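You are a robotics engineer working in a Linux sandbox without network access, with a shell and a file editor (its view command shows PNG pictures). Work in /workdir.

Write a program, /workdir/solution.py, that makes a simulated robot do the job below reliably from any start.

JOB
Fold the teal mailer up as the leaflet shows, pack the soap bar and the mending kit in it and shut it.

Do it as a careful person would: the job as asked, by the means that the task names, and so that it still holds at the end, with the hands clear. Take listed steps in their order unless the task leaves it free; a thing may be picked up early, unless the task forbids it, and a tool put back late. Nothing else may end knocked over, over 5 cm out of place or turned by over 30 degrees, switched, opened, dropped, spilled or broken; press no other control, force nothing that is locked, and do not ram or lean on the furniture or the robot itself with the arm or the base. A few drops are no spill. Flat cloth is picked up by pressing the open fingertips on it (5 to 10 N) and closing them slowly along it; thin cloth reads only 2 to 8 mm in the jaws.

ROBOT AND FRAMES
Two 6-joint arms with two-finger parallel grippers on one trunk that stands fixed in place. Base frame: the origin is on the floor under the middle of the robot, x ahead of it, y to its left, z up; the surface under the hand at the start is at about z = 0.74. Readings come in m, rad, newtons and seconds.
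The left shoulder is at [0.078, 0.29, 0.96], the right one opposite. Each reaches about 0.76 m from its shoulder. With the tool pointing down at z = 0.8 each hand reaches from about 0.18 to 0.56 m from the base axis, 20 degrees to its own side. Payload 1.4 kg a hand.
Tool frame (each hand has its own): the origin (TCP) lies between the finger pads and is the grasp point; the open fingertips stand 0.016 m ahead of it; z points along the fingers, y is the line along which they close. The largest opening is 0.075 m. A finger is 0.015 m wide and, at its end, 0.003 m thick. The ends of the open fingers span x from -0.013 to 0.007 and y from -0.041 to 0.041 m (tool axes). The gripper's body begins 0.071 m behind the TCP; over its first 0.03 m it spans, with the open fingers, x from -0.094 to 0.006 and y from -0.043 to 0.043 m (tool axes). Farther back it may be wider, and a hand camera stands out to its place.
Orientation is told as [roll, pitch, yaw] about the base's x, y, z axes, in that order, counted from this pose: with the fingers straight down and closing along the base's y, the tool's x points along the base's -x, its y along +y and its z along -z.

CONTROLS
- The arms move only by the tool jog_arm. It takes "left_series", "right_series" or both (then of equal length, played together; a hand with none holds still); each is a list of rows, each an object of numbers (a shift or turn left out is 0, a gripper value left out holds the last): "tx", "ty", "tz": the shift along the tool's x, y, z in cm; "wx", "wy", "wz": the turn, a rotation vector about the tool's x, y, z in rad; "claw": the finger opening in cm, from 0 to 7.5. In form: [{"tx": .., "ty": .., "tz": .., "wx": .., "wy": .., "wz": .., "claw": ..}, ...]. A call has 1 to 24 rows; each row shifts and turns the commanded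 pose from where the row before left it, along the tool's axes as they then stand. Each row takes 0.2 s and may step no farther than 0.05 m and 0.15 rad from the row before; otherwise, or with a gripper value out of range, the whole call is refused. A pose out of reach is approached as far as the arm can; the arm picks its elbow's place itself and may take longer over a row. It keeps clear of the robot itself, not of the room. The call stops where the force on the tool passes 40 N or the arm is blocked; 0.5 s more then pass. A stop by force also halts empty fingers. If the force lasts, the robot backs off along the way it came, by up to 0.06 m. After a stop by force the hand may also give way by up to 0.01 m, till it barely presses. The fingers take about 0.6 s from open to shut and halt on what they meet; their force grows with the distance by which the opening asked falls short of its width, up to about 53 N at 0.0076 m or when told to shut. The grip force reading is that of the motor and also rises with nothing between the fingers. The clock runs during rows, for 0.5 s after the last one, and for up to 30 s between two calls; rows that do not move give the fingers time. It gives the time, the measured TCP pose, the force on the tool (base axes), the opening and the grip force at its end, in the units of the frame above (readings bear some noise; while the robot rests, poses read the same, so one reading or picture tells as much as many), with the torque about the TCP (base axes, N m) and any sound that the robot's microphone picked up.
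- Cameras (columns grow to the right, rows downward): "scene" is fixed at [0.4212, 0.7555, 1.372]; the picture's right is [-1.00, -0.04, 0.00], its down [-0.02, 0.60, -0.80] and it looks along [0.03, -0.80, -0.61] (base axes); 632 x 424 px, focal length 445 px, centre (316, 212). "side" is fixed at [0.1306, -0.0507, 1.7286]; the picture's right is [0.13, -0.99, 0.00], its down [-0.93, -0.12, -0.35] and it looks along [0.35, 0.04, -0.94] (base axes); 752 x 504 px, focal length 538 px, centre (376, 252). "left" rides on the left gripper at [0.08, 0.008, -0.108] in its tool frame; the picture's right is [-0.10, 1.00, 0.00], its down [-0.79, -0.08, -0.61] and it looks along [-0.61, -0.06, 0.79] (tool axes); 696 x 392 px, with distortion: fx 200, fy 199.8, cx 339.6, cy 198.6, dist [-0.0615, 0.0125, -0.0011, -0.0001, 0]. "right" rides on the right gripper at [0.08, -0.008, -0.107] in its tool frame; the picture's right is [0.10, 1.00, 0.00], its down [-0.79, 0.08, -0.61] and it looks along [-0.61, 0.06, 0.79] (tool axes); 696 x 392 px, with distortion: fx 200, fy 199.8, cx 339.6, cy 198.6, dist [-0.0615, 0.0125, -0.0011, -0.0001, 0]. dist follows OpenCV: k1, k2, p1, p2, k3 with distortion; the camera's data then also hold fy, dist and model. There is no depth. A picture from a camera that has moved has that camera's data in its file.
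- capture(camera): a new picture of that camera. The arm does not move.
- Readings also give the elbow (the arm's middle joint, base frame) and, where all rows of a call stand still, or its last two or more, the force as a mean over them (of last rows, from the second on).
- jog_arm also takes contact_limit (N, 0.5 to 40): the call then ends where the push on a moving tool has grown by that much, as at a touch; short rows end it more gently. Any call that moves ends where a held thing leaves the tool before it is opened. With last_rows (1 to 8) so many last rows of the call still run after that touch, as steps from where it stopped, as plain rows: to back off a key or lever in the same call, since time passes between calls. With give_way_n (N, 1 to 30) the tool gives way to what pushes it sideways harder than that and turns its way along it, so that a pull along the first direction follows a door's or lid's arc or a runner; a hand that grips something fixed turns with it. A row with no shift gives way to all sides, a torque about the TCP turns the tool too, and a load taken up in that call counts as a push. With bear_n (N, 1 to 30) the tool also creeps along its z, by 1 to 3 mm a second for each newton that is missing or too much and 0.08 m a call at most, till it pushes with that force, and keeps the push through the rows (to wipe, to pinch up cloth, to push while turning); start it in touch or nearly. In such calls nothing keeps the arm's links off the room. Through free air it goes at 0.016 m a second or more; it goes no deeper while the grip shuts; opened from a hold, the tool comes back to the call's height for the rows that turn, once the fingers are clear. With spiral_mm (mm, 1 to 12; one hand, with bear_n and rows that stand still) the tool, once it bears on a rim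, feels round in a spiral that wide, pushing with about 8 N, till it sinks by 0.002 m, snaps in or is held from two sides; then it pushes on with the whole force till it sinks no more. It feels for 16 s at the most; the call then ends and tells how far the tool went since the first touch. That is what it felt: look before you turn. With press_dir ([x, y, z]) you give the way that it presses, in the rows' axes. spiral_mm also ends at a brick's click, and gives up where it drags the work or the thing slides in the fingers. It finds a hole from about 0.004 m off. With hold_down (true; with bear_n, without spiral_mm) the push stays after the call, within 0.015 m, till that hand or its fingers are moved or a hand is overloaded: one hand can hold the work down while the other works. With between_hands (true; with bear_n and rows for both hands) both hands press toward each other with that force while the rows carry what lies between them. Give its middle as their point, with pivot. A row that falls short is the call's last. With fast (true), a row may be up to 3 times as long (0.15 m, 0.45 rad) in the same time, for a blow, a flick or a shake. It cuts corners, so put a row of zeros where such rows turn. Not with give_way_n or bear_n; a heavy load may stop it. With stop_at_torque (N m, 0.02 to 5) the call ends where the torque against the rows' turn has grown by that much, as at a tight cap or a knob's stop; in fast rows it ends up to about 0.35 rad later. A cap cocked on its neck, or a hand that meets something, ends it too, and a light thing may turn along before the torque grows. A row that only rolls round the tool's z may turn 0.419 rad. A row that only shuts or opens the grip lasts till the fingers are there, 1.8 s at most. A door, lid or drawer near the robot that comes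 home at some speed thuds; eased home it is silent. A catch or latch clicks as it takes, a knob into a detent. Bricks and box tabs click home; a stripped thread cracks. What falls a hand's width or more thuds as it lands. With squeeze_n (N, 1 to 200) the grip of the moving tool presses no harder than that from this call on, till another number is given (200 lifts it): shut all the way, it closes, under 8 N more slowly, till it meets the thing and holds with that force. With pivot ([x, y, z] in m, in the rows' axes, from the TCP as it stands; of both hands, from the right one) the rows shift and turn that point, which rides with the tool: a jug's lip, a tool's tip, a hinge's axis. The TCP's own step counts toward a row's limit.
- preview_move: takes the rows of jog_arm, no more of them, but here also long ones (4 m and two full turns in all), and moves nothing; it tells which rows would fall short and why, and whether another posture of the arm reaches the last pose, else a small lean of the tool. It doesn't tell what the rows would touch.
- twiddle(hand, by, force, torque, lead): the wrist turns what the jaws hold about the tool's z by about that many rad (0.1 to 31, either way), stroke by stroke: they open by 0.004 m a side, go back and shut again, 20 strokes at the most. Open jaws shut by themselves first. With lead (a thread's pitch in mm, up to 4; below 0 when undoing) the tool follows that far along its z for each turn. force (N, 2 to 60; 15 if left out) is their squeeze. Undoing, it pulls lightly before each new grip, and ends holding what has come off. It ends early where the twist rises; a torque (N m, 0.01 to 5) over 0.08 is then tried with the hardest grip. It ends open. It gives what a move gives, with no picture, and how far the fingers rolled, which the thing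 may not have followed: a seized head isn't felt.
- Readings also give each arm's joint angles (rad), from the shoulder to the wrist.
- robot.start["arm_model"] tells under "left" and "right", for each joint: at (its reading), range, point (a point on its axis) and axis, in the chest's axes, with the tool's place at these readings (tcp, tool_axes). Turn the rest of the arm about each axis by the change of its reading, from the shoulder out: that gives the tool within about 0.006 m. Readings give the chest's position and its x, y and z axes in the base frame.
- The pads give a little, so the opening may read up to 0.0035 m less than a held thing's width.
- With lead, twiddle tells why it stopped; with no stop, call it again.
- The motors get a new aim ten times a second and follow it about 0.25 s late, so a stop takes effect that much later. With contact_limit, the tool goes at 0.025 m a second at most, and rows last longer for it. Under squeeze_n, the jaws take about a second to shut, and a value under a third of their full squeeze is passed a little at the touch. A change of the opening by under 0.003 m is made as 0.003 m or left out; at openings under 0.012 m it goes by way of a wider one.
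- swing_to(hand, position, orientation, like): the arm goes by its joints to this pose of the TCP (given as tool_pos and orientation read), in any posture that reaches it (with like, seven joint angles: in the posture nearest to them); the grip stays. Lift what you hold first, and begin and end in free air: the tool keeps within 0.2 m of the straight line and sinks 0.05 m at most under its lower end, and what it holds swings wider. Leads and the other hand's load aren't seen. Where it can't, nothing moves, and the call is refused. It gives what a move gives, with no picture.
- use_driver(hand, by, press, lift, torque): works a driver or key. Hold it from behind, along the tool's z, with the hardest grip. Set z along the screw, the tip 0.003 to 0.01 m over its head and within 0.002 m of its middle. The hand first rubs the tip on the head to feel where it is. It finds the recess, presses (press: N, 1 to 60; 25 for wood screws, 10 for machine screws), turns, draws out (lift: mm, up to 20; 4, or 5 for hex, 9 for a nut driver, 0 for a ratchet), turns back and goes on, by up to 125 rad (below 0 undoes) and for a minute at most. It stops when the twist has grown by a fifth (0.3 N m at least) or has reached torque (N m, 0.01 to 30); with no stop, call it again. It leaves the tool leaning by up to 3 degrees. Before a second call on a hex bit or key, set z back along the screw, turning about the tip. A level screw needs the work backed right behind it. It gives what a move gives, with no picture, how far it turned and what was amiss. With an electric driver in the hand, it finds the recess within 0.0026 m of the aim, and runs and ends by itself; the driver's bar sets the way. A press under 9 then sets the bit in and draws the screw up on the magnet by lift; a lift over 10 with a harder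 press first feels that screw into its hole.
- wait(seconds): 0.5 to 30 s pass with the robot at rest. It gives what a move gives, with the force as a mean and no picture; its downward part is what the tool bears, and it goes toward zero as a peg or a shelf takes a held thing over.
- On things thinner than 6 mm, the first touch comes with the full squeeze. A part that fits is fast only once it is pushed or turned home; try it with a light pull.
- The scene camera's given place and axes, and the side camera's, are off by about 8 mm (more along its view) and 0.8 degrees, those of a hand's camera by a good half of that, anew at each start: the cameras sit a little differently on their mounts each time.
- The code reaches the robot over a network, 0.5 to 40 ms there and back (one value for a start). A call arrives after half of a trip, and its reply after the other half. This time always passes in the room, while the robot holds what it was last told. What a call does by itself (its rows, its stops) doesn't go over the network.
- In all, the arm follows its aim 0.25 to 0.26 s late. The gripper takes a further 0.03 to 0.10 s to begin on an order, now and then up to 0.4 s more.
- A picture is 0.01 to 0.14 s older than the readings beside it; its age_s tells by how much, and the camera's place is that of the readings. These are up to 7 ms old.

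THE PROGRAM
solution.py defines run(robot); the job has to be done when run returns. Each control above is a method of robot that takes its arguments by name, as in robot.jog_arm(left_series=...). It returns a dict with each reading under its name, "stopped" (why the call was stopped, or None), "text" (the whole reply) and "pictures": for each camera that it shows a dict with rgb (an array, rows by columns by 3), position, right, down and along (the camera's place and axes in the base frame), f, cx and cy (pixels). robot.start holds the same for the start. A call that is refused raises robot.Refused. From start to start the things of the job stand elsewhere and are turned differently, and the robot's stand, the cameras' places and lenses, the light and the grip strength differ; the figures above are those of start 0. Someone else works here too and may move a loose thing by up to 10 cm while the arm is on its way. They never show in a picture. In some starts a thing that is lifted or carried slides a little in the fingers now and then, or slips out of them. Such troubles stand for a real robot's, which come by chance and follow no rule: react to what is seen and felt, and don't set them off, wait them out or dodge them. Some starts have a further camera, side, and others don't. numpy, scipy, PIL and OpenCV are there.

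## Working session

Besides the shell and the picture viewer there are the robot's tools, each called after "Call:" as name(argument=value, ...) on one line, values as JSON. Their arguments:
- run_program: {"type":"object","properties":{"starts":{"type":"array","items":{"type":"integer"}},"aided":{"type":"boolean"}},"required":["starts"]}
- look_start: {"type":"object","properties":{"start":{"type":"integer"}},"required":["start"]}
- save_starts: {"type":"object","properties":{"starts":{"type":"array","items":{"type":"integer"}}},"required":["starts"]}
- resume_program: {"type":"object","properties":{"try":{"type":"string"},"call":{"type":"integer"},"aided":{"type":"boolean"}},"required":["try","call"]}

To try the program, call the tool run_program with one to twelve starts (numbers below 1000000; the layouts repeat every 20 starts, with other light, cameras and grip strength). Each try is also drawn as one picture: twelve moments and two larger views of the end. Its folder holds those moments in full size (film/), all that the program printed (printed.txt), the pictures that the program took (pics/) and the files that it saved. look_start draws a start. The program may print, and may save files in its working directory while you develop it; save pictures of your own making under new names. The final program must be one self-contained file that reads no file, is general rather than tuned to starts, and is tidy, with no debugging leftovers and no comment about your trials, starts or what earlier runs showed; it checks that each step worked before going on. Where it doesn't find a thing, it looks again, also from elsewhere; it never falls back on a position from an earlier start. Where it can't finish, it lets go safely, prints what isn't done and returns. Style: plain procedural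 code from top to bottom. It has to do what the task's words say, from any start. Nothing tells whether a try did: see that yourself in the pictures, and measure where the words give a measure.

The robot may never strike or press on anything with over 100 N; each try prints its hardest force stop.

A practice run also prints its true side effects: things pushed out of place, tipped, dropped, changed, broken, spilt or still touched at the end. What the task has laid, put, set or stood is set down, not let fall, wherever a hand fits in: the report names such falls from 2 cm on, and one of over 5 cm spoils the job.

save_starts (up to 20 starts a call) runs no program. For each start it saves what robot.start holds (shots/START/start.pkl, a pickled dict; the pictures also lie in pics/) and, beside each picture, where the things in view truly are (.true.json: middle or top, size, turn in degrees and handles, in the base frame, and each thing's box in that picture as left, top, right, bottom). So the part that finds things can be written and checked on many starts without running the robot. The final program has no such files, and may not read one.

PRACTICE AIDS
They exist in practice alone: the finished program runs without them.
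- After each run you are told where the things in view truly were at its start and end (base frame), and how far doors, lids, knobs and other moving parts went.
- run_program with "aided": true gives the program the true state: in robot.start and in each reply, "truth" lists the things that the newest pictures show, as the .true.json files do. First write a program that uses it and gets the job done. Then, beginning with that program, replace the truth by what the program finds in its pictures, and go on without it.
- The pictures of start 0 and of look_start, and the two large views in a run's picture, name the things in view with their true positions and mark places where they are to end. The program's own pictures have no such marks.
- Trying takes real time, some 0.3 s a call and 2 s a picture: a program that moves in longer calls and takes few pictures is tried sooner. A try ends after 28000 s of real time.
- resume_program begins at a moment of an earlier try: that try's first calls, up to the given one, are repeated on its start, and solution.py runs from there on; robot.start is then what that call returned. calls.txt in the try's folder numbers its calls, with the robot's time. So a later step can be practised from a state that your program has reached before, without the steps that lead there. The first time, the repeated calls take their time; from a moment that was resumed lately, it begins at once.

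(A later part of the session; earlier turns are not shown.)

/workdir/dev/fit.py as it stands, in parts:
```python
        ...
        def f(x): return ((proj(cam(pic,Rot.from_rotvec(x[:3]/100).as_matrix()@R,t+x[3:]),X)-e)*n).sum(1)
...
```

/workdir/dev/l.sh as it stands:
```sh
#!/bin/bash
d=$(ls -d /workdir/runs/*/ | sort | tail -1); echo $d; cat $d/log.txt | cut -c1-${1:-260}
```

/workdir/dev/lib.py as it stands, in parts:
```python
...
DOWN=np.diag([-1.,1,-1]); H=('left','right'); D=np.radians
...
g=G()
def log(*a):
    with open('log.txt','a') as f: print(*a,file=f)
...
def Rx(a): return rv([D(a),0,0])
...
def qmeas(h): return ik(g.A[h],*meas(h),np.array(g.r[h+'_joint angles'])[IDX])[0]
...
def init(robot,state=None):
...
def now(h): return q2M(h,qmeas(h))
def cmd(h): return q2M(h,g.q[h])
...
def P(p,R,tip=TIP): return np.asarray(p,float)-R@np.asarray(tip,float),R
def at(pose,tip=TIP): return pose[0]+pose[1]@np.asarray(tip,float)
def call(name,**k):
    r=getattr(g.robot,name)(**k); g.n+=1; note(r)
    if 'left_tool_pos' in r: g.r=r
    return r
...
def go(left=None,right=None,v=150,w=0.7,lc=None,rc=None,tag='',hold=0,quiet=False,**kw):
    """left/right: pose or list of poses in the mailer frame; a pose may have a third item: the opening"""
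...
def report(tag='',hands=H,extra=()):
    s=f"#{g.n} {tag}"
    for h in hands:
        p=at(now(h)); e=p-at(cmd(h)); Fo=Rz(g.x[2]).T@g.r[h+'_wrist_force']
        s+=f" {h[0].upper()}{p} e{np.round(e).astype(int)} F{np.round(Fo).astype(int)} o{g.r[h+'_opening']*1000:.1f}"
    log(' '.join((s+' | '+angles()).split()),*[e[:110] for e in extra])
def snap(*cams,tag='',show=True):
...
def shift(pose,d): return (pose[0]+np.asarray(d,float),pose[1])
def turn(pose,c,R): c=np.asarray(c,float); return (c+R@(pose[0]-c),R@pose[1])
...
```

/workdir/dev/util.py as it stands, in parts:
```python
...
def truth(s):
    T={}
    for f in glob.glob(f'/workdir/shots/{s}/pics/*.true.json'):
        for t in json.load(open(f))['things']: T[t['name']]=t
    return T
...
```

```bash
cd /workdir; dev/l.sh
```

```text
/workdir/runs/012_start0/
#13 L[ 2.9 190.1 49.3] e[ 3 -1 4] F[-2 -1 1] o75.0 R[ 2.5 -190.5 49.5] e[2 0 4] F[0 0 2] o75.0 | | b -0,-0,1 y1 t0
#14 look left n=272 m=0.11 err [ 0.5 -0.2  0.2 -0.1 -0.1 -0.1]
#15 look right n=263 m=0.17 err [-0.3  0.6 -0.3  0.1 -0.1  0. ]
#16 L[ 4.3 190.1 22.7] e[ 4 -1 6] F[0 0 1] o75.0 R[ 2.3 -190.9 21.2] e[2 0 4] F[0 1 2] o75.0 | | b -0,-0,1 y0 t0
#17 snap left   | b -0,-0,1 y0 t0
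#17 look left n=215 m=0.06 err [-0.  -0.2  0.2 -0.   0.  -0. ]
#18 snap right   | b -0,-0,1 y0 t0
#18 look right n=205 m=0.11 err [-0.1  0.1  0.5  0.   0.1 -0. ]
#19 L[ 4.3 190. 5.5] e[ 4 -1 10] F[1 0 6] o75.0 R[ 3.8 -190.4 4.3] e[4 0 9] F[-1 1 8] o75.0 | | b -0,0,1 y0 t0
   -y [  4.2 150.8  10.8] +y [  4.3 229.1   0.2] grip 0.1
   -y [   3.7 -229.6   -0.9] +y [   3.9 -151.3    9.6] grip 0.0
#20 L[ 3.4 180.2 4.7] e[ 3 12 9] F[-3 3 4] o75.0 R[ 2.4 -187.3 2. ] e[ 2 -19 7] F[-1 -5 6] o75.0 | | b -0,0,1 y0 t0
   -y [  3.2 140.9   8.9] +y [  3.5 219.5   0.5] grip 0.0
   -y [   2.5 -226.7   -0.9] +y [   2.2 -147.9    5. ] grip 0.3
#22 snap left right   | b -0,0,1 y0 t0
#23 L[ -4.1 178.2 7.1] e[-4 10 -8] F[-2 1 -1] o75.0 R[ -5.6 -180.1 8.8] e[ -6 -12 -6] F[ 2 -2 -3] o75.0 | Ro=2 | b -6,-1,2 y0 t0
   -y [ -4.1 139.   11.4] +y [ -4.  217.5   2.9] grip 0.1
   -y [  -5.5 -219.4    5.2] +y [  -5.7 -140.8   12.5] grip 0.0
#24 L[ -6.2 175.9 26.1] e[-6 13 -9] F[-1 3 -2] o75.0 R[ -7.5 -177.6 28.9] e[ -8 -15 -6] F[ 0 -3 -2] o75.0 | Lo=6 Lt=4 Li=3 Ro=7 Rt=5 Ri=4 | b -8,-1,1 y0 t0
   -y [ -6.1 136.6  30.2] +y [ -6.3 215.2  21.9] grip 0.0
   -y [  -7.6 -216.9   25.4] +y [  -7.5 -138.2   32.4] grip 0.1
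#26 snap left scene  Lo=6 Lt=4 Li=3 Ro=7 Rt=5 Ri=4 | b -8,-1,1 y0 t0
#27 L[ -5.3 167.7 47. ] e[-5 20 -8] F[-1 5 -1] o75.0 R[ -8.2 -169.3 48.3] e[ -8 -21 -7] F[ 1 -5 -2] o75.0 | Lo=8 Lt=11 Li=11 Ro=9 Rt=12 Ri=11 | b -8,-1,1 y0 t0
   -y [ -5.1 128.4  50.3] +y [ -5.4 207.1  43.7] grip 0.2
   -y [  -8.3 -208.7   45.7] +y [  -8.1 -129.9   51. ] grip 0.5
#29 snap left scene  Lo=8 Lt=11 Li=11 Ro=9 Rt=12 Ri=11 | b -8,-1,1 y0 t0
#30 L[ -5.2 142.9 60.3] e[-5 30 0] F[0 5 3] o75.0 R[ -8.5 -138.1 63.8] e[ -9 -25 4] F[-3 -4 4] o75.0 | Lt=26 Li=36 Rt=36 Ri=34 | b -8,-2,1 y0 t0
   -y [ -4.9 103.5  62.2] +y [ -5.5 182.4  58.4] grip 0.1
   -y [  -8.7 -177.5   61.7] +y [ -8.4 -98.6  65.9] grip 0.1
#32 snap left scene  Lt=26 Li=36 Rt=36 Ri=34 | b -8,-2,1 y0 t0
```

View /workdir/v/m0.png

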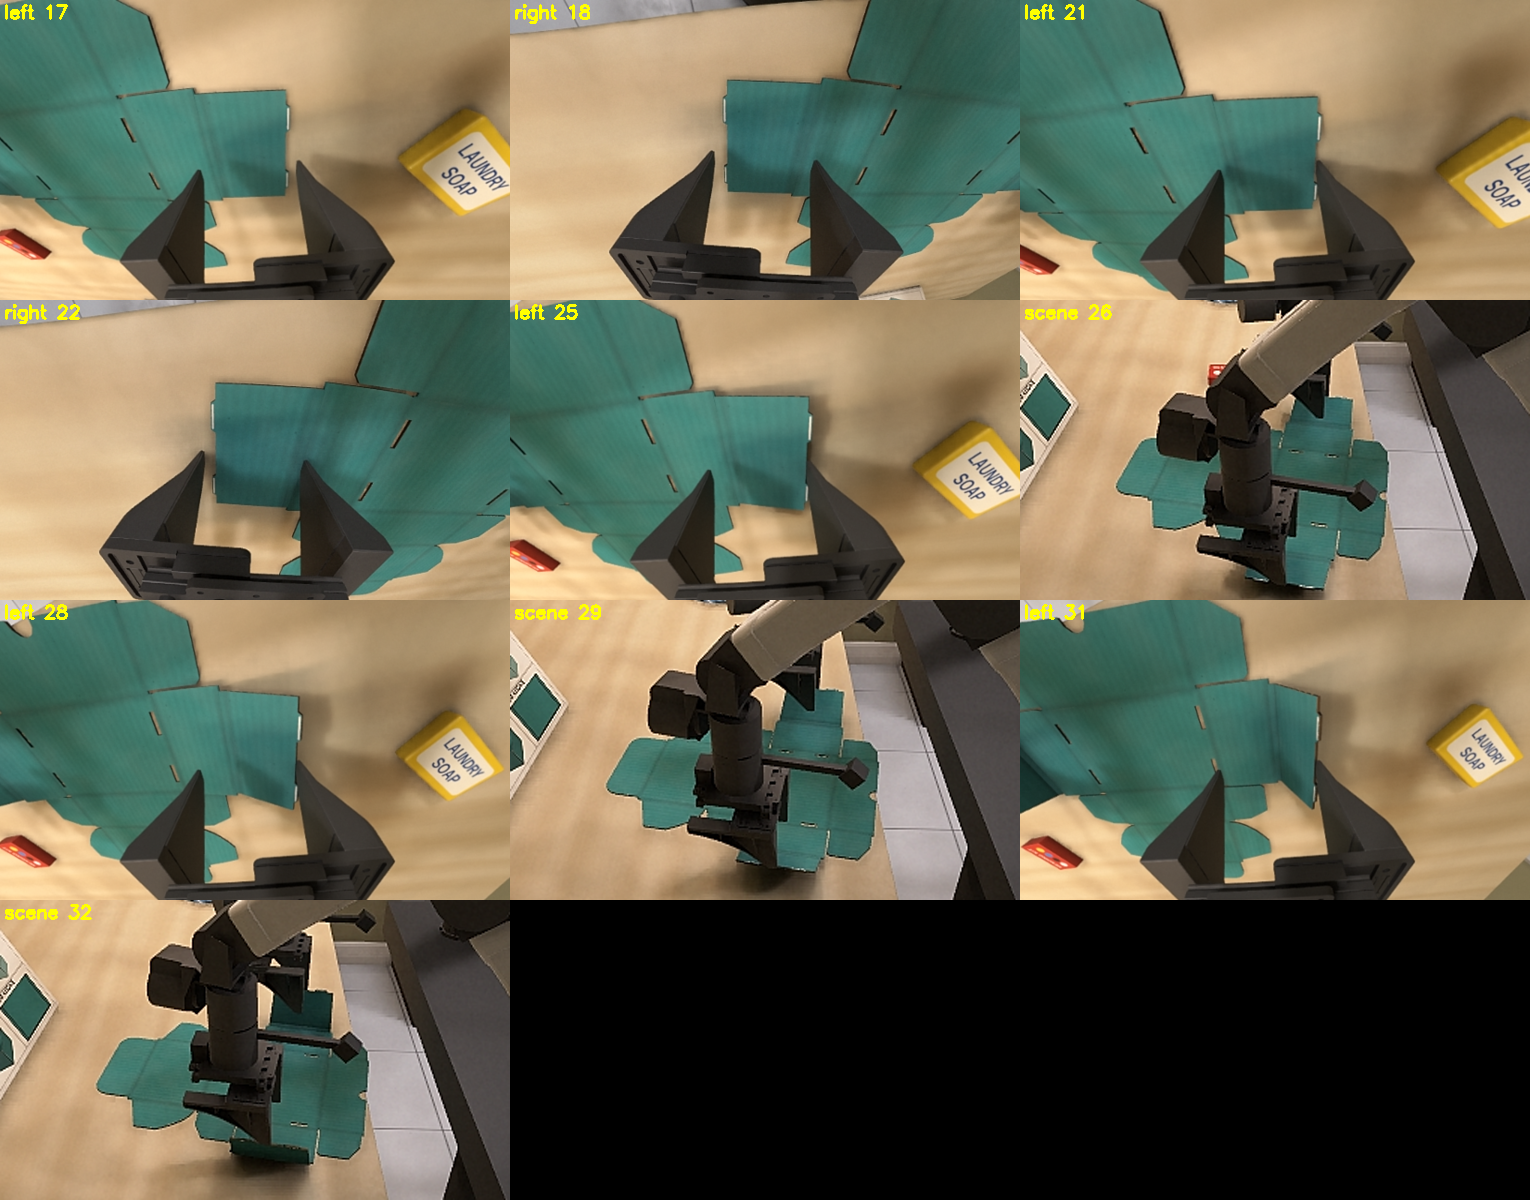

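```bash
cd /workdir; cat > solution.py <<'E'
import sys; sys.path.insert(0,'/workdir/dev')
from lib import *
def both(f,**k): return go(left=f(1),right=f(-1),**k)
def run(robot):
    init(robot,('012_start0',32))
    def pose(s,v,z,t=8,u=0,o=75):
        R=Rx(-s*t)@DOWN
        return P([u,s*v,z],R,(0,s*o/2,16))
    both(lambda s:[pose(s,185,55),pose(s,205,45),pose(s,215,25)],v=80,hold=2)
    snap('scene')
    for v,z in ((170,28),(150,30),(135,32),(120,35),(105,40)):
        both(lambda s:pose(s,v,z,20),v=60)
    snap('scene','left')
    both(lambda s:[pose(s,170,35,20),pose(s,205,25,20)],v=80,hold=2)
    snap('scene','left')
    call('wait',seconds=10); report()
E
```

```text
(no output)
```

Call:
resume_program(try="012_start0", call=32, aided=true)

```text
start 0: the program ran to its end; ended at 47 s after 13 calls; force stops 0; side effects: none; picture: runs/013_start0/film.png
truly, at the start (base frame, m): teal mailer middle [0.369, -0.019, 0.741], turned -100.0 degrees; soap bar middle [0.449, 0.33, 0.749], turned 41.0 degrees; teal mailer inside top [0.373, -0.02, 0.743], turned -100.0 degrees; mending kit middle [0.491, -0.334, 0.749], turned -180.0 degrees; teal mailer right outer wall middle [0.347, -0.137, 0.741], turned to -0.0 degrees (shut 90.0, open 0.0); teal mailer right front ear middle [0.266, -0.111, 0.741], turned to -0.0 degrees (shut 90.0, open 0.0); teal mailer right wall top middle [0.341, -0.171, 0.741], turned to 0.0 degrees (shut 90.0, open 0.0); teal mailer right inner wall middle [0.335, -0.205, 0.741], turned to 0.0 degrees (shut 90.0, open 0.0); teal mailer left front ear middle [0.306, 0.103, 0.741], turned to -0.0 degrees (shut 90.0, open 0.0); teal mailer right back ear middle [0.432, -0.141, 0.741], turned to 0.0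 degrees (shut 90.0, open 0.0); teal mailer front wall middle [0.285, -0.004, 0.741], turned to 0.0 degrees (shut 90.0, open 0.0); teal mailer left wall top middle [0.397, 0.133, 0.741], turned to 0.0 degrees (shut 90.0, open 0.0); teal mailer left outer wall middle [0.391, 0.099, 0.741], turned to -0.0 degrees (shut 90.0, open 0.0); teal mailer left inner wall middle [0.403, 0.167, 0.741], turned to 0.0 degrees (shut 90.0, open 0.0); teal mailer back wall middle [0.453, -0.035, 0.741], turned to -0.0 degrees (shut 90.0, open 0.0); teal mailer right lid wing middle [0.518, -0.148, 0.741], turned to 0.0 degrees (shut 90.0, open 0.0)
truly, at the end (base frame, m): teal mailer middle [0.377, 0.031, 0.742], turned -103.0 degrees; soap bar middle [0.449, 0.33, 0.749], turned 41.0 degrees; teal mailer inside top [0.38, 0.03, 0.743], turned -103.0 degrees; mending kit middle [0.491, -0.334, 0.749], turned -180.0 degrees; teal mailer left outer wall middle [0.404, 0.148, 0.742], turned to -0.0 degrees (shut 90.0, open 0.0); teal mailer right inner wall middle [0.334, -0.15, 0.756], turned to 11.7 degrees (shut 90.0, open 0.0); teal mailer left wall top middle [0.412, 0.182, 0.742], turned to 7.6 degrees (shut 90.0, open 0.0); teal mailer left inner wall middle [0.42, 0.213, 0.753], turned to 13.2 degrees (shut 90.0, open 0.0); teal mailer right wall top middle [0.341, -0.12, 0.742], turned to 12.6 degrees (shut 90.0, open 0.0); teal mailer left front ear middle [0.32, 0.156, 0.742], turned to 0.0 degrees (shut 90.0, open 0.0); teal mailer left back ear middle [0.483, 0.117, 0.742], turned to 0.0 degrees (shut 90.0, open 0.0); teal mailer right outer wall middle [0.349, -0.086, 0.742], turned to -0.0 degrees (shut 90.0, open 0.0); teal mailer right back ear middle [0.433, -0.094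, 0.742], turned to 0.0 degrees (shut 90.0, open 0.0); teal mailer front wall middle [0.294, 0.05, 0.742], turned to 0.1 degrees (shut 90.0, open 0.0); teal mailer right front ear middle [0.27, -0.056, 0.742], turned to 0.0 degrees (shut 90.0, open 0.0); teal mailer back wall middle [0.46, 0.011, 0.742], turned to -0.0 degrees (shut 90.0, open 0.0)
truly, parts that move: teal mailer right outer wall turns from 90 (shut) to 0 (open) degrees: -0 at the start, -0.1 to 9.3 on the way, -0 at the end; teal mailer right front ear turns from 90 (shut) to 0 (open) degrees: -0 at the start, -0 to -0 on the way, 0 at the end; teal mailer right wall top turns from 90 (shut) to 0 (open) degrees: 0 at the start, 0 to 36.2 on the way, 12.6 at the end; teal mailer right inner wall turns from 90 (shut) to 0 (open) degrees: 0 at the start, 0 to 33.8 on the way, 11.7 at the end; teal mailer left front ear turns from 90 (shut) to 0 (open) degrees: -0 at the start, -0 to -0 on the way, 0 at the end; teal mailer right back ear turns from 90 (shut) to 0 (open) degrees: 0 at the start, 0 to 0 on the way, 0 at the end; teal mailer front wall turns from 90 (shut) to 0 (open) degrees: 0 at the start, 0 to 0.1 on the way, 0.1 at the end; teal mailer left wall top turns from 90 (shut) to 0 (open) degrees: 0 at the start, 0 to 25.9 on the way, 7.6 at the end
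```

```bash
cd /workdir; dev/l.sh
```

```text
/workdir/runs/013_start0/
#33 L[ 4.3 178. 35.9] e[4 0 6] F[ 1 -1 0] o75.0 R[ 2.8 -177.4 33.7] e[3 0 3] F[1 0 2] o75.0 | Lt=8 Li=13 Rt=13 Ri=12 | b -8,-0,2 y0 t0
#34 snap scene  Lt=8 Li=13 Rt=13 Ri=12 | b -8,-0,2 y0 t0
#35 L[ 2.4 138.1 43.2] e[2 3 2] F[0 1 1] o75.0 R[ 1.7 -139.6 39.4] e[ 2 -5 -1] F[2 0 1] o75.0 | Lt=8 Li=13 Rt=13 Ri=12 | b -3,37,2 y-2 t0
#36 L[ -1.1 118.4 43.9] e[-1 4 1] F[-1 1 0] o75.0 R[ -2.3 -119. 43.3] e[-2 -4 0] F[-3 -1 0] o75.0 | Lt=8 Li=13 Rt=13 Ri=12 | b -2,51,2 y-3 t0
#37 L[ -0.8 103.2 47.4] e[-1 3 3] F[0 1 0] o75.0 R[ -1.1 -102. 46.4] e[-1 -2 2] F[-3 -2 1] o75.0 | Lt=8 Li=13 Rt=13 Ri=12 | b -2,51,2 y-3 t0
#38 L[-1. 86.7 50.5] e[-1 2 3] F[-4 2 1] o75.0 R[ 0. -85.9 49. ] e[ 0 -1 1] F[-2 -2 1] o75.0 | Lt=8 Li=13 Rt=13 Ri=12 | b -2,51,2 y-3 t0
#39 L[-0.5 70.9 55.5] e[-1 1 3] F[-3 2 -1] o75.0 R[ -0.6 -71.7 54.3] e[-1 -2 1] F[-3 -3 0] o75.0 | Lt=8 Li=13 Rt=13 Ri=12 | b -2,51,2 y-3 t0
#41 snap scene left  Lt=8 Li=13 Rt=13 Ri=12 | b -2,51,2 y-3 t0
#42 L[ 2.3 168.6 37.7] e[ 2 -1 0] F[1 0 0] o75.0 R[ -0.3 -170.1 36.3] e[ 0 0 -2] F[3 1 0] o75.0 | Lt=8 Li=13 Rt=13 Ri=12 | b -2,51,2 y-3 t0
#44 snap scene left  Lt=8 Li=13 Rt=13 Ri=12 | b -2,51,2 y-3 t0
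#45 L[ 2. 169.1 37.6] e[ 2 -1 0] F[ 1 -1 1] o75.0 R[ -0.5 -170.4 36.3] e[ 0 -1 -2] F[ 2 2 -1] o75.0 | Lt=8 Li=13 Rt=13 Ri=12 | b -2,51,2 y-3 t0
```

View /workdir/v/m0.png

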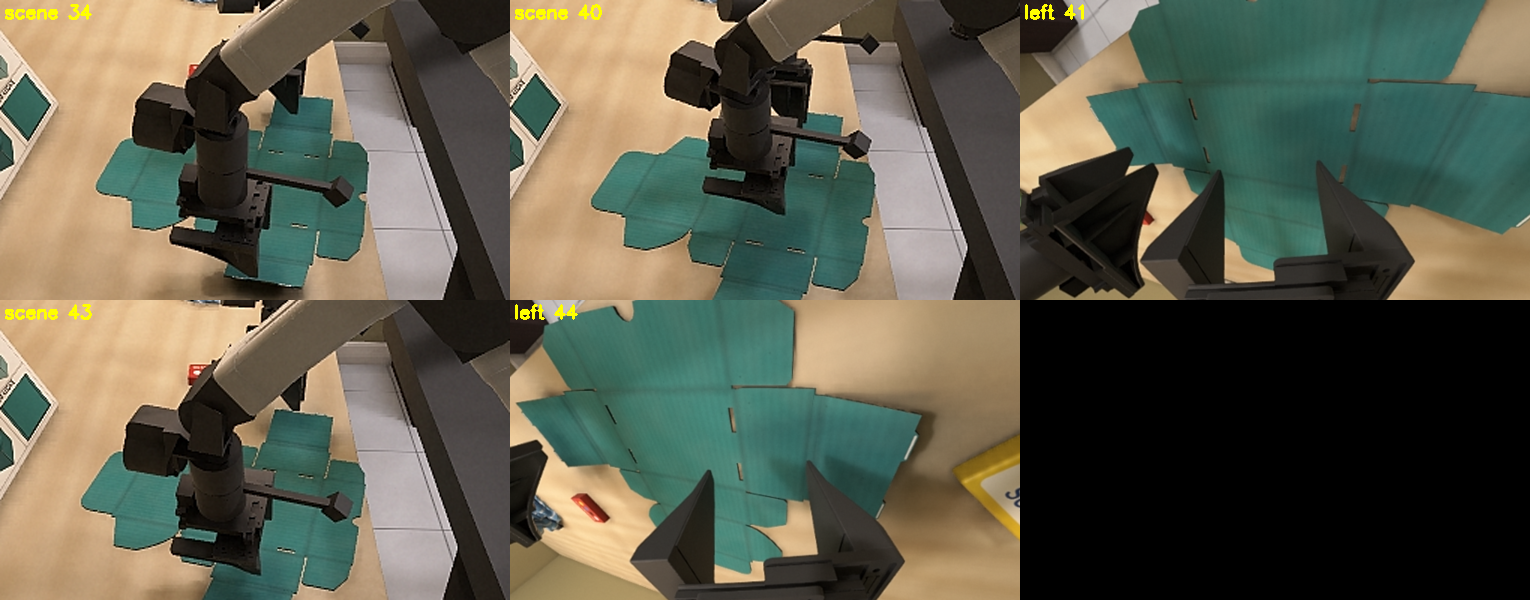

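```bash
cd /workdir; cat > solution.py <<'E'
import sys; sys.path.insert(0,'/workdir/dev')
from lib import *
def run(robot):
    init(robot,('013_start0',34))
    Rr=Rx(35)@DOWN
    go(right=[P([-8,-150,80],Rr),P([-8,-50,30],Rr)],rc=0,left=P([-8,240,60],Rx(-50)@DOWN),lc=40)
    go(right=P([-8,-50,-15],Rr),left=P([-8,235,40],Rx(-50)@DOWN))
    a=P([-8,198,22],Rx(-50)@DOWN)
    go(left=a,v=60)
    go(lc=0,hold=4)
    snap('left','scene')
    c=[0,88,1.5]
    for top in (30,60,85,105):
        go(lc=0,hold=4,quiet=True)
        go(left=[turn(a,c,Rx(t)) for t in np.linspace(0,top,8)],v=100,hold=2)
        if top>50: snap('scene')
        go(left=[turn(a,c,Rx(t)) for t in np.linspace(top,top*0.4,5)],v=100,hold=2)
        go(lc=60,hold=4)
        a0=g.truth['left outer wall']['now']
        log([round(g.truth[k]['now'],1) for k in ('left outer wall','left wall top','left inner wall')])
        go(left=turn(a,c,Rx(a0)),quiet=True)
        go(lc=0,hold=4,quiet=True)
        go(left=[turn(a,c,Rx(t)) for t in np.linspace(a0,0,3)],v=100,quiet=True) if 0 else None
    snap('scene','left')
E
sed -i 's/np.linspace(0,top,8)/np.linspace(a0,top,8)/; s/    c=\[0,88,1.5\]/    c=[0,88,1.5]; a0=0/' solution.py
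```

```text
(no output)
```

Call:
resume_program(try="013_start0", call=34, aided=true)

```text
start 0: the program crashed; ended at 65 s after 23 calls; force stops 1, the hardest at 40 N; side effects: mailer is still touched; mailer left inner is still touched; picture: runs/014_start0/film.png
truly, at the start (base frame, m): teal mailer middle [0.369, -0.019, 0.741], turned -100.0 degrees; soap bar middle [0.449, 0.33, 0.749], turned 41.0 degrees; teal mailer inside top [0.373, -0.02, 0.743], turned -100.0 degrees; mending kit middle [0.491, -0.334, 0.749], turned -180.0 degrees; teal mailer right outer wall middle [0.347, -0.137, 0.741], turned to -0.0 degrees (shut 90.0, open 0.0); teal mailer right front ear middle [0.266, -0.111, 0.741], turned to -0.0 degrees (shut 90.0, open 0.0); teal mailer right wall top middle [0.341, -0.171, 0.741], turned to 0.0 degrees (shut 90.0, open 0.0); teal mailer right inner wall middle [0.335, -0.205, 0.741], turned to 0.0 degrees (shut 90.0, open 0.0); teal mailer left front ear middle [0.306, 0.103, 0.741], turned to -0.0 degrees (shut 90.0, open 0.0); teal mailer right back ear middle [0.432, -0.141, 0.741], turned to 0.0 degrees (shut 90.0, open 0.0); teal mailer front wall middle [0.285, -0.004, 0.741], turned to 0.0 degrees (shut 90.0, open 0.0); teal mailer left wall top middle [0.397, 0.133, 0.741], turned to 0.0 degrees (shut 90.0, open 0.0); teal mailer left outer wall middle [0.391, 0.099, 0.741], turned to -0.0 degrees (shut 90.0, open 0.0); teal mailer left inner wall middle [0.403, 0.167, 0.741], turned to 0.0 degrees (shut 90.0, open 0.0); teal mailer back wall middle [0.453, -0.035, 0.741], turned to -0.0 degrees (shut 90.0, open 0.0); teal mailer right lid wing middle [0.518, -0.148, 0.741], turned to 0.0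 degrees (shut 90.0, open 0.0)
truly, at the end (base frame, m): teal mailer middle [0.378, -0.039, 0.745], turned -102.0 degrees; soap bar middle [0.449, 0.33, 0.749], turned 41.0 degrees; teal mailer inside top [0.382, -0.039, 0.746], turned -102.0 degrees; mending kit middle [0.491, -0.334, 0.749], turned -180.0 degrees; teal mailer left inner wall middle [0.391, 0.051, 0.839], turned to 26.3 degrees (shut 90.0, open 0.0); teal mailer left wall top middle [0.396, 0.066, 0.808], turned to 20.1 degrees (shut 90.0, open 0.0); teal mailer right outer wall middle [0.354, -0.156, 0.745], turned to 0.2 degrees (shut 90.0, open 0.0); teal mailer front wall middle [0.295, -0.021, 0.741], turned to 3.4 degrees (shut 90.0, open 0.0); teal mailer left outer wall middle [0.396, 0.057, 0.775], turned to 73.5 degrees (shut 90.0, open 0.0); teal mailer right front ear middle [0.274, -0.128, 0.742], turned to 1.1 degrees (shut 90.0, open 0.0); teal mailer back wall middle [0.462, -0.056, 0.749], turned to -0.8 degrees (shut 90.0, open 0.0); teal mailer right wall top middle [0.346, -0.19, 0.746], turned to 13.4 degrees (shut 90.0, open 0.0); teal mailer right back ear middle [0.438, -0.162, 0.75], turned to 1.2 degrees (shut 90.0, open 0.0); teal mailer right inner wall middle [0.339, -0.22, 0.76], turned to 12.2 degrees (shut 90.0, open 0.0); teal mailer left back ear middle [0.482, 0.051, 0.749], turned to 0.5 degrees (shut 90.0, open 0.0); teal mailer left front ear middle [0.318, 0.085, 0.742], turned to 1.1 degrees (shut 90.0, open 0.0)
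truly, parts that move: teal mailer right outer wall turns from 90 (shut) to 0 (open) degrees: -0 at the start, -0.1 to 3.1 on the way, 0.2 at the end; teal mailer right front ear turns from 90 (shut) to 0 (open) degrees: -0 at the start, -0 to 1.4 on the way, 1.1 at the end; teal mailer right wall top turns from 90 (shut) to 0 (open) degrees: 0 at the start, 0 to 36.2 on the way, 13.4 at the end; teal mailer right inner wall turns from 90 (shut) to 0 (open) degrees: 0 at the start, 0 to 33.8 on the way, 12.2 at the end; teal mailer left front ear turns from 90 (shut) to 0 (open) degrees: -0 at the start, -0 to 1.1 on the way, 1.1 at the end; teal mailer right back ear turns from 90 (shut) to 0 (open) degrees: 0 at the start, 0 to 2.8 on the way, 1.2 at the end; teal mailer front wall turns from 90 (shut) to 0 (open) degrees: 0 at the start, 0 to 3.4 on the way, 3.4 at the end; teal mailer left wall top turns from 90 (shut) to 0 (open) degrees: 0 at the start, 0 to 25.6 on the way, 20.1 at the end
Traceback (most recent call last):
  File "solution.py", line 17, in run
    go(left=[turn(a,c,Rx(t)) for t in np.linspace(top,top*0.4,5)],v=100,hold=2)
    ~~^^^^^^^^^^^^^^^^^^^^^^^^^^^^^^^^^^^^^^^^^^^^^^^^^^^^^^^^^^^^^^^^^^^^^^^^^
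  File "/workdir/dev/lib.py", line 123, in go
    r=call('jog_arm',**args,**kw)
  File "/workdir/dev/lib.py", line 86, in call
    r=getattr(g.robot,name)(**k); g.n+=1; note(r)
Refused: row 4 steps farther than a row can; nothing moved
```

```bash
cd /workdir; dev/l.sh
```

```text
/workdir/runs/014_start0/
#35 L[ -8.7 240.2 61.4] e[-1 0 1] F[-4 -2 0] o40.0 R[ -9.2 -51.9 32.6] e[-1 -2 3] F[-3 -2 2] o0.0 | Lt=8 Li=13 Rt=14 Ri=12 | b -7,15,2 y-1 t0
#36 L[ -7.3 238.7 47. ] e[ 1 2 -1] F[ 1 1 -1] o40.0 R[ -6.6 -46.6 6.9] e[1 3 0] F[ 0 -1 0] o0.0 | Lt=8 Li=13 Rt=14 Ri=12 | b -7,15,2 y-1 t0 stopped in row 2 (right hand): the force on the tool passed its limit at 40 N (the readings are from after the
#37 L[ -5.9 203.5 23.2] e[2 5 1] F[1 0 0] o40.0 | Lt=8 Li=13 Rt=14 Ri=12 | b -7,15,2 y-1 t0
#38 L[ -6.7 199.6 27.2] e[1 2 5] F[1 1 1] o2.1 | Lt=13 Li=26 Rt=14 Ri=12 | b -9,11,2 y-2 t0
#40 snap left scene  Lt=13 Li=26 Rt=14 Ri=12 | b -9,11,2 y-2 t0
#42 L[ -8. 175.7 68. ] e[ 0 3 -6] F[ 0 0 -1] o2.1 | Lo=12 Lt=23 Li=32 Ro=2 Rt=14 Ri=12 Rbe=2 | b -10,8,6 y-1 t2
#43 L[ -9.8 191.8 48.5] e[-2 0 4] F[-4 -2 0] o2.1 | Lo=7 Lt=18 Li=26 Ro=1 Rt=14 Ri=12 Rfe=1 Rbe=1 | b -14,10,4 y-2 t1
#44 L[-10.1 191.8 47.5] e[-2 0 3] F[-3 -1 0] o59.6 | Lo=2 Lt=11 Li=17 Rt=14 Ri=12 Rfe=1 Rbe=1 | b -15,6,2 y-2 t0
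[2.1, 10.9, 16.6]
#48 L[ -8.3 128.8 109.3] e[0 4 2] F[-3 2 -1] o2.3 | B=1 Lo=44 Lt=22 Li=30 Lfe=1 Ro=3 Rt=14 Ri=12 Rfe=1 Rbe=3 | b -15,4,7 y-2 t3
#49 snap scene  B=1 Lo=44 Lt=22 Li=30 Lfe=1 Ro=3 Rt=14 Ri=12 Rfe=1 Rbe=3 | b -15,4,7 y-2 t3
#50 L[ -5.1 180.3 72.4] e[3 0 7] F[-1 -1 1] o2.3 | Lo=25 Lt=16 Li=23 Lfe=1 Rt=14 Ri=12 Rfe=1 Rbe=1 | b -13,10,2 y-2 t0
#51 L[ -5.3 180.8 70.3] e[3 1 5] F[-1 -1 1] o60.3 | Lo=19 Lt=10 Li=16 Lfe=1 Rt=14 Ri=12 Rfe=1 Rbe=1 | b -13,9,1 y-2 t0
[19.0, 10.1, 15.5]
UNREACHABLE 0.1879717244235447
#55 L[ 34.1 47.3 106.5] e[-5 2 2] F[-8 6 1] o2.3 | F=3 Lo=74 Lt=20 Li=26 Lfe=1 Rt=13 Ri=12 Rfe=1 Rbe=1 | b 12,-18,5 y-2 t3
#56 snap scene  F=3 Lo=74 Lt=20 Li=26 Lfe=1 Rt=13 Ri=12 Rfe=1 Rbe=1 | b 12,-18,5 y-2 t3
UNREACHABLE 0.383931398535803
```

View /workdir/v/m0.png

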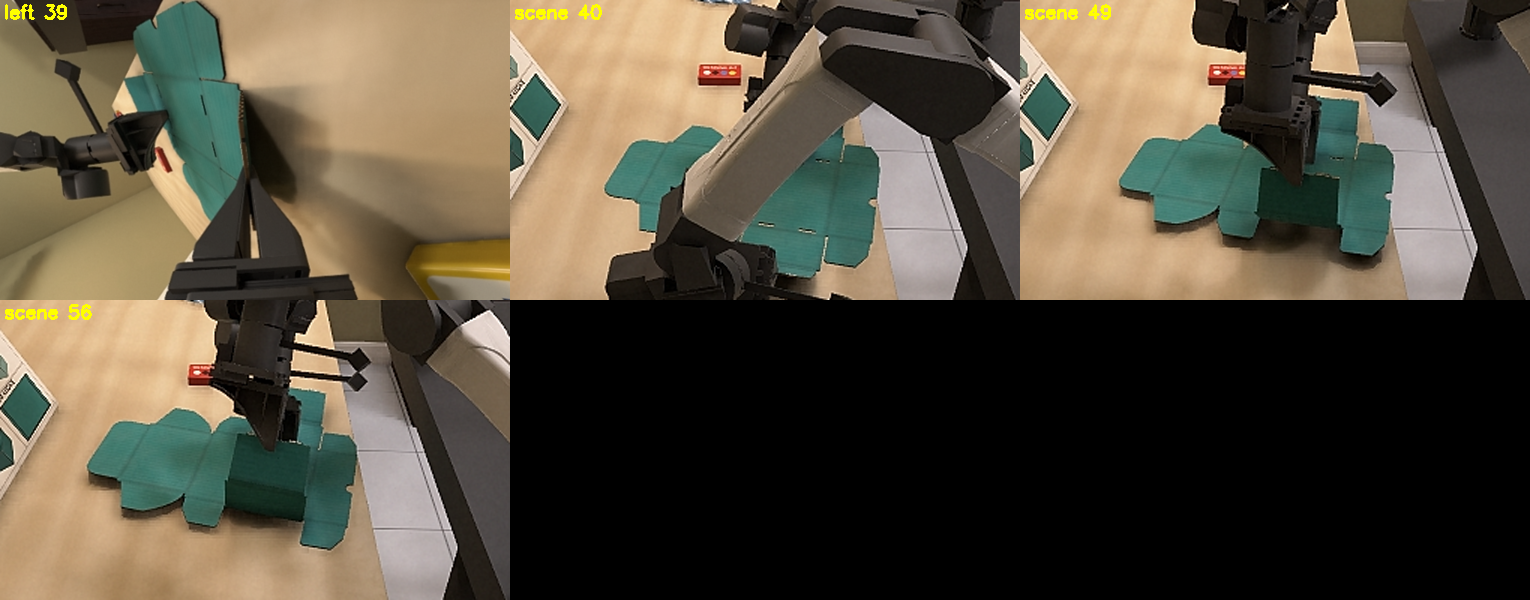

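```bash
cd /workdir; cat > solution.py <<'E'
import sys; sys.path.insert(0,'/workdir/dev')
from lib import *
def A(): log([round(g.truth[k]['now'],1) for k in ('left outer wall','left wall top','left inner wall')])
def run(robot):
    init(robot,('014_start0',56))
    for h in H: g.q[h]=qmeas(h)
    g.claw['left']=0
    go(lc=75,hold=3); A()
    go(left=shift(cmd('left'),[0,30,50])); A()
    Rl=Rx(-30)@DOWN
    go(left=P([0,220,140],Rl),right=shift(cmd('right'),[0,0,20]),lc=0); snap('scene'); A()
    t=g.truth['teal mailer']; g.x[:3]=t['centre'][0]*1000,t['centre'][1]*1000,t['yaw']+90
    Rr=Rx(35)@DOWN
    go(right=P([0,-40,15],Rr),left=P([0,220,25],Rl))
    go(right=P([0,-40,-20],Rr),v=40)
    for vz in ((98,30),(88,30),(75,30),(60,30),(45,25)):
        go(left=[P([0,125,25],Rl),P([0,*vz],Rl)],v=60,hold=1); A()
        if vz[0]<80: snap('scene')
        go(left=P([0,135,25],Rl),v=60,hold=1); A()
    call('wait',seconds=20); A()
E
```

```text
(no output)
```

Call:
resume_program(try="014_start0", call=56, aided=true)

```text
start 0: the program ran to its end; ended at 114 s after 20 calls; force stops 1, the hardest at 40 N; side effects: mailer is still touched; picture: runs/015_start0/film.png
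truly, at the start (base frame, m): teal mailer middle [0.369, -0.019, 0.741], turned -100.0 degrees; soap bar middle [0.449, 0.33, 0.749], turned 41.0 degrees; teal mailer inside top [0.373, -0.02, 0.743], turned -100.0 degrees; mending kit middle [0.491, -0.334, 0.749], turned -180.0 degrees; teal mailer right outer wall middle [0.347, -0.137, 0.741], turned to -0.0 degrees (shut 90.0, open 0.0); teal mailer right front ear middle [0.266, -0.111, 0.741], turned to -0.0 degrees (shut 90.0, open 0.0); teal mailer right wall top middle [0.341, -0.171, 0.741], turned to 0.0 degrees (shut 90.0, open 0.0); teal mailer right inner wall middle [0.335, -0.205, 0.741], turned to 0.0 degrees (shut 90.0, open 0.0); teal mailer left front ear middle [0.306, 0.103, 0.741], turned to -0.0 degrees (shut 90.0, open 0.0); teal mailer right back ear middle [0.432, -0.141, 0.741], turned to 0.0 degrees (shut 90.0, open 0.0); teal mailer front wall middle [0.285, -0.004, 0.741], turned to 0.0 degrees (shut 90.0, open 0.0); teal mailer left wall top middle [0.397, 0.133, 0.741], turned to 0.0 degrees (shut 90.0, open 0.0); teal mailer left outer wall middle [0.391, 0.099, 0.741], turned to -0.0 degrees (shut 90.0, open 0.0); teal mailer left inner wall middle [0.403, 0.167, 0.741], turned to 0.0 degrees (shut 90.0, open 0.0); teal mailer back wall middle [0.453, -0.035, 0.741], turned to -0.0 degrees (shut 90.0, open 0.0); teal mailer right lid wing middle [0.518, -0.148, 0.741], turned to 0.0 degrees (shut 90.0, open 0.0)
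truly, at the end (base frame, m): teal mailer middle [0.385, -0.087, 0.741], turned -98.0 degrees; soap bar middle [0.449, 0.33, 0.749], turned 41.0 degrees; teal mailer inside top [0.389, -0.087, 0.743], turned -98.0 degrees; mending kit middle [0.491, -0.334, 0.749], turned -180.0 degrees; teal mailer left outer wall middle [0.398, 0.009, 0.772], turned to 74.5 degrees (shut 90.0, open 0.0); teal mailer left wall top middle [0.4, 0.018, 0.806], turned to 1.1 degrees (shut 90.0, open 0.0); teal mailer right outer wall middle [0.368, -0.206, 0.741], turned to 0.0 degrees (shut 90.0, open 0.0); teal mailer left inner wall middle [0.401, 0.026, 0.839], turned to 1.7 degrees (shut 90.0, open 0.0); teal mailer left back ear middle [0.483, 0.009, 0.742], turned to 0.4 degrees (shut 90.0, open 0.0); teal mailer left front ear middle [0.317, 0.033, 0.742], turned to 1.0 degrees (shut 90.0, open 0.0); teal mailer right front ear middle [0.286, -0.182, 0.742], turned to 1.0 degrees (shut 90.0, open 0.0); teal mailer front wall middle [0.3, -0.075, 0.742], turned to 0.3 degrees (shut 90.0, open 0.0); teal mailer right wall top middle [0.363, -0.24, 0.742], turned to 13.3 degrees (shut 90.0, open 0.0); teal mailer right back ear middle [0.453, -0.206, 0.742], turned to 1.0 degrees (shut 90.0, open 0.0); teal mailer back wall middle [0.469, -0.099, 0.741], turned to 0.0 degrees (shut 90.0, open 0.0); teal mailer right inner wall middle [0.358, -0.271, 0.756], turned to 12.2 degrees (shut 90.0, open 0.0)
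truly, parts that move: teal mailer right outer wall turns from 90 (shut) to 0 (open) degrees: -0 at the start, -0.1 to 3.1 on the way, 0 at the end; teal mailer right front ear turns from 90 (shut) to 0 (open) degrees: -0 at the start, -0 to 1.4 on the way, 1 at the end; teal mailer right wall top turns from 90 (shut) to 0 (open) degrees: 0 at the start, 0 to 36.2 on the way, 13.3 at the end; teal mailer right inner wall turns from 90 (shut) to 0 (open) degrees: 0 at the start, 0 to 33.8 on the way, 12.2 at the end; teal mailer left front ear turns from 90 (shut) to 0 (open) degrees: -0 at the start, -0 to 1.1 on the way, 1 at the end; teal mailer right back ear turns from 90 (shut) to 0 (open) degrees: 0 at the start, 0 to 2.8 on the way, 1 at the end; teal mailer front wall turns from 90 (shut) to 0 (open) degrees: 0 at the start, 0 to 3.4 on the way, 0.3 at the end; teal mailer left wall top turns from 90 (shut) to 0 (open) degrees: 0 at the start, -12.2 to 25.6 on the way, 1.1 at the end
```

```bash
cd /workdir; dev/l.sh
```

```text
/workdir/runs/015_start0/
#57 L[ 40.2 45. 106.9] e[ 4 -1 1] F[0 1 0] o74.5 | F=1 Lo=33 Lt=10 Li=15 Lfe=1 Rt=13 Rfe=1 Rbe=1 | b 25,-71,2 y2 t0
[32.9, 9.9, 15.3]
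UNREACHABLE 0.01039693524917876
#58 L[ 48. 62.2 144.4] e[ 0 -6 -9] F[ 6 -3 0] o74.5 | F=1 Lo=33 Lt=10 Li=15 Lfe=1 Rt=13 Rfe=1 Rbe=1 | b 25,-71,2 y2 t0
[32.9, 9.9, 15.3]
#59 L[ -3.3 216.8 138.9] e[-3 -3 -1] F[ 0 -1 0] o0.0 R[-10.5 -50.7 18.7] e[-5 -4 -8] F[-1 0 -3] o0.0 | F=1 Lo=33 Lt=10 Li=15 Lfe=1 Rt=13 Ri=12 Rfe=1 Rbe=1 | b 25,-71,2 y2 t0
#60 snap scene  F=1 Lo=33 Lt=10 Li=15 Lfe=1 Rt=13 Ri=12 Rfe=1 Rbe=1 | b 25,-71,2 y2 t0
[32.9, 9.9, 15.3]
#61 L[ 9.5 218.9 30. ] e[ 9 -1 5] F[0 1 0] o0.0 R[ -1.6 -42. 13. ] e[-2 -2 -2] F[-3 -1 1] o0.0 | F=1 Lo=33 Lt=10 Li=15 Lfe=1 Rt=13 Ri=12 Rfe=1 Rbe=1 | b 0,0,2 y0 t0
#62 R[ -1.7 -37.3 1.6] e[-2 3 22] F[-4 -5 14] o0.0 | F=1 Lo=31 Lt=10 Li=15 Lfe=1 Rt=13 Ri=12 Rfe=1 Rbe=1 | b 2,5,1 y0 t0
#63 L[ 3.9 109.4 47. ] e[ 4 11 17] F[-3 6 10] o0.0 | F=1 Lo=71 Lt=2 Li=9 Lfe=1 Rt=13 Ri=12 Rfe=1 Rbe=1 | b 2,6,1 y0 t0
[71.1, 2.3, 8.6]
#64 L[ 6. 130.8 35.4] e[ 6 -4 10] F[-1 2 3] o0.0 | Lo=50 Lt=13 Li=18 Lfe=1 Rt=13 Ri=12 Rfe=1 Rbe=1 | b 2,6,1 y0 t0
[50.5, 12.8, 18.2]
#65 L[ 7.1 85.9 45.9] e[ 7 -2 16] F[-6 4 7] o0.0 | Lo=102 Lt=-12 Li=-18 Lfe=1 Rt=13 Ri=12 Rfe=1 Rbe=1 | b 2,6,1 y0 t0
[101.6, -12.2, -17.7]
#66 L[ 8.8 130.7 26.3] e[ 9 -4 1] F[ 1 -1 1] o0.0 | Lo=67 Lt=2 Li=2 Lfe=1 Rt=13 Ri=12 Rfe=1 Rbe=1 | b 2,6,1 y0 t0
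[67.4, 1.8, 2.0]
#67 L[ 7.2 85.5 26.7] e[ 7 11 -3] F[-4 4 1] o0.0 | Lo=109 Lt=2 Li=2 Lfe=1 Rt=13 Ri=12 Rfe=1 Rbe=1 | b 2,6,1 y0 t0
[109.1, 1.6, 2.3]
#68 snap scene  Lo=109 Lt=2 Li=2 Lfe=1 Rt=13 Ri=12 Rfe=1 Rbe=1 | b 2,6,1 y0 t0
#69 L[ 6.6 132.7 15.9] e[ 6 -2 -9] F[ 3 -2 -1] o0.0 | Lo=65 Lt=2 Li=2 Lfe=1 Rt=13 Ri=12 Rfe=1 Rbe=1 | b 2,6,1 y0 t0
[65.2, 1.7, 2.3]
#70 L[ 7.3 73.7 23.9] e[ 7 14 -6] F[-4 3 0] o0.0 | Lo=135 Lt=2 Li=2 Lfe=1 Rt=13 Ri=12 Rfe=1 Rbe=1 | b 2,6,1 y0 t0
[135.0, 1.5, 2.2]
#71 snap scene  Lo=135 Lt=2 Li=2 Lfe=1 Rt=13 Ri=12 Rfe=1 Rbe=1 | b 2,6,1 y0 t0
#72 L[ 6.8 132.6 16.5] e[ 7 -2 -8] F[ 3 -1 -1] o0.0 | Lo=68 Lt=1 Li=2 Lfe=1 Rt=13 Ri=12 Rfe=1 Rbe=1 | b 2,6,1 y0 t0
[67.9, 1.3, 1.9]
#73 L[ 8.9 73. 20.7] e[ 9 28 -4] F[-4 9 3] o0.0 | Lo=139 Lt=1 Li=2 Lfe=1 Rt=13 Ri=12 Rfe=1 Rbe=1 | b 2,6,1 y0 t0
[139.2, 1.2, 1.9]
#74 snap scene  Lo=139 Lt=1 Li=2 Lfe=1 Rt=13 Ri=12 Rfe=1 Rbe=1 | b 2,6,1 y0 t0
#75 L[ 7.7 131.3 17. ] e[ 8 -4 -8] F[ 3 -2 -1] o0.0 | Lo=74 Lt=1 Li=2 Lfe=1 Rt=13 Ri=12 Rfe=1 Rbe=1 | b 2,6,1 y0 t0
[74.5, 1.1, 1.7]
[74.5, 1.1, 1.7]
```

View /workdir/v/m0.png

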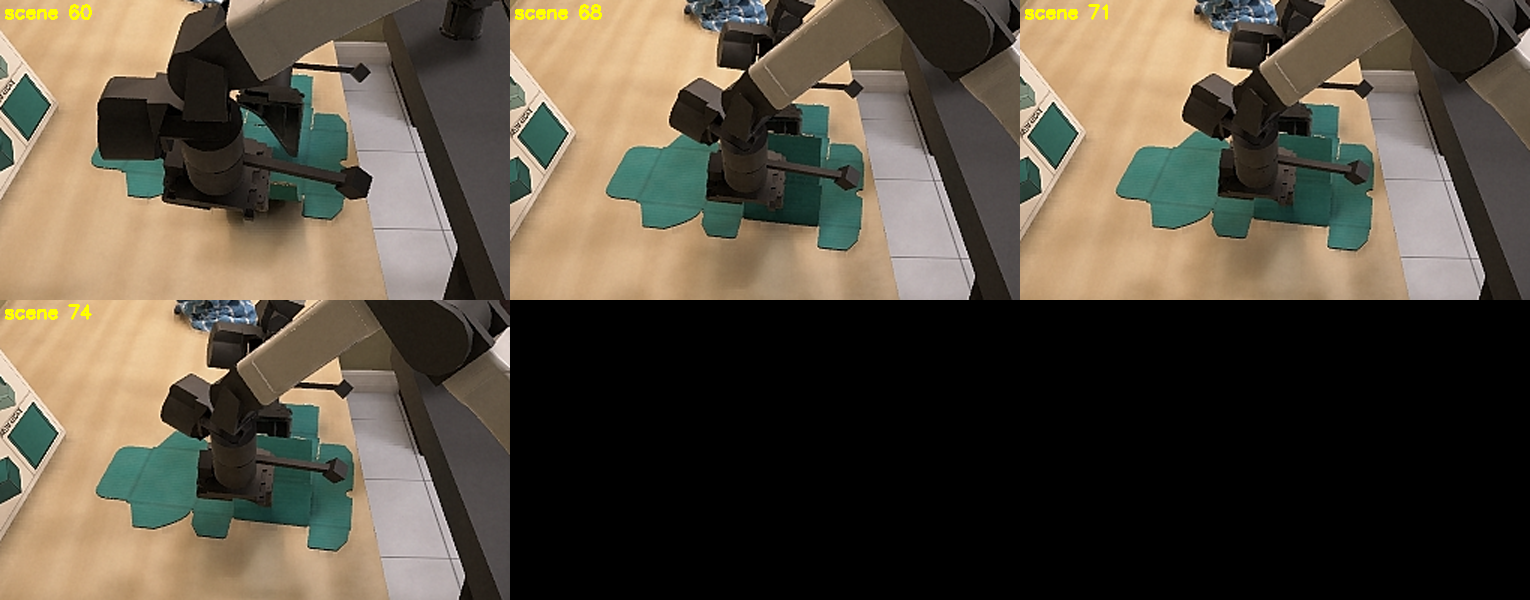

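```bash
cd /workdir; cat > solution.py <<'E'
import sys; sys.path.insert(0,'/workdir/dev')
from lib import *
def A(): log(at(now('left')),[round(g.truth[k]['now'],1) for k in ('left outer wall','left wall top','left inner wall')])
def run(robot):
    init(robot,('015_start0',74))
    Rl=Rx(-30)@DOWN
    for v in range(60,125,6):
        go(left=P([0,v,25],Rl),v=8,quiet=True); A()
    go(left=P([0,50,25],Rl),v=40,quiet=True); A()
    call('wait',seconds=25); A()
    for v in range(66,125,8):
        go(left=P([0,v,25],Rl),v=10,quiet=True); A()
E
```

```text
(no output)
```

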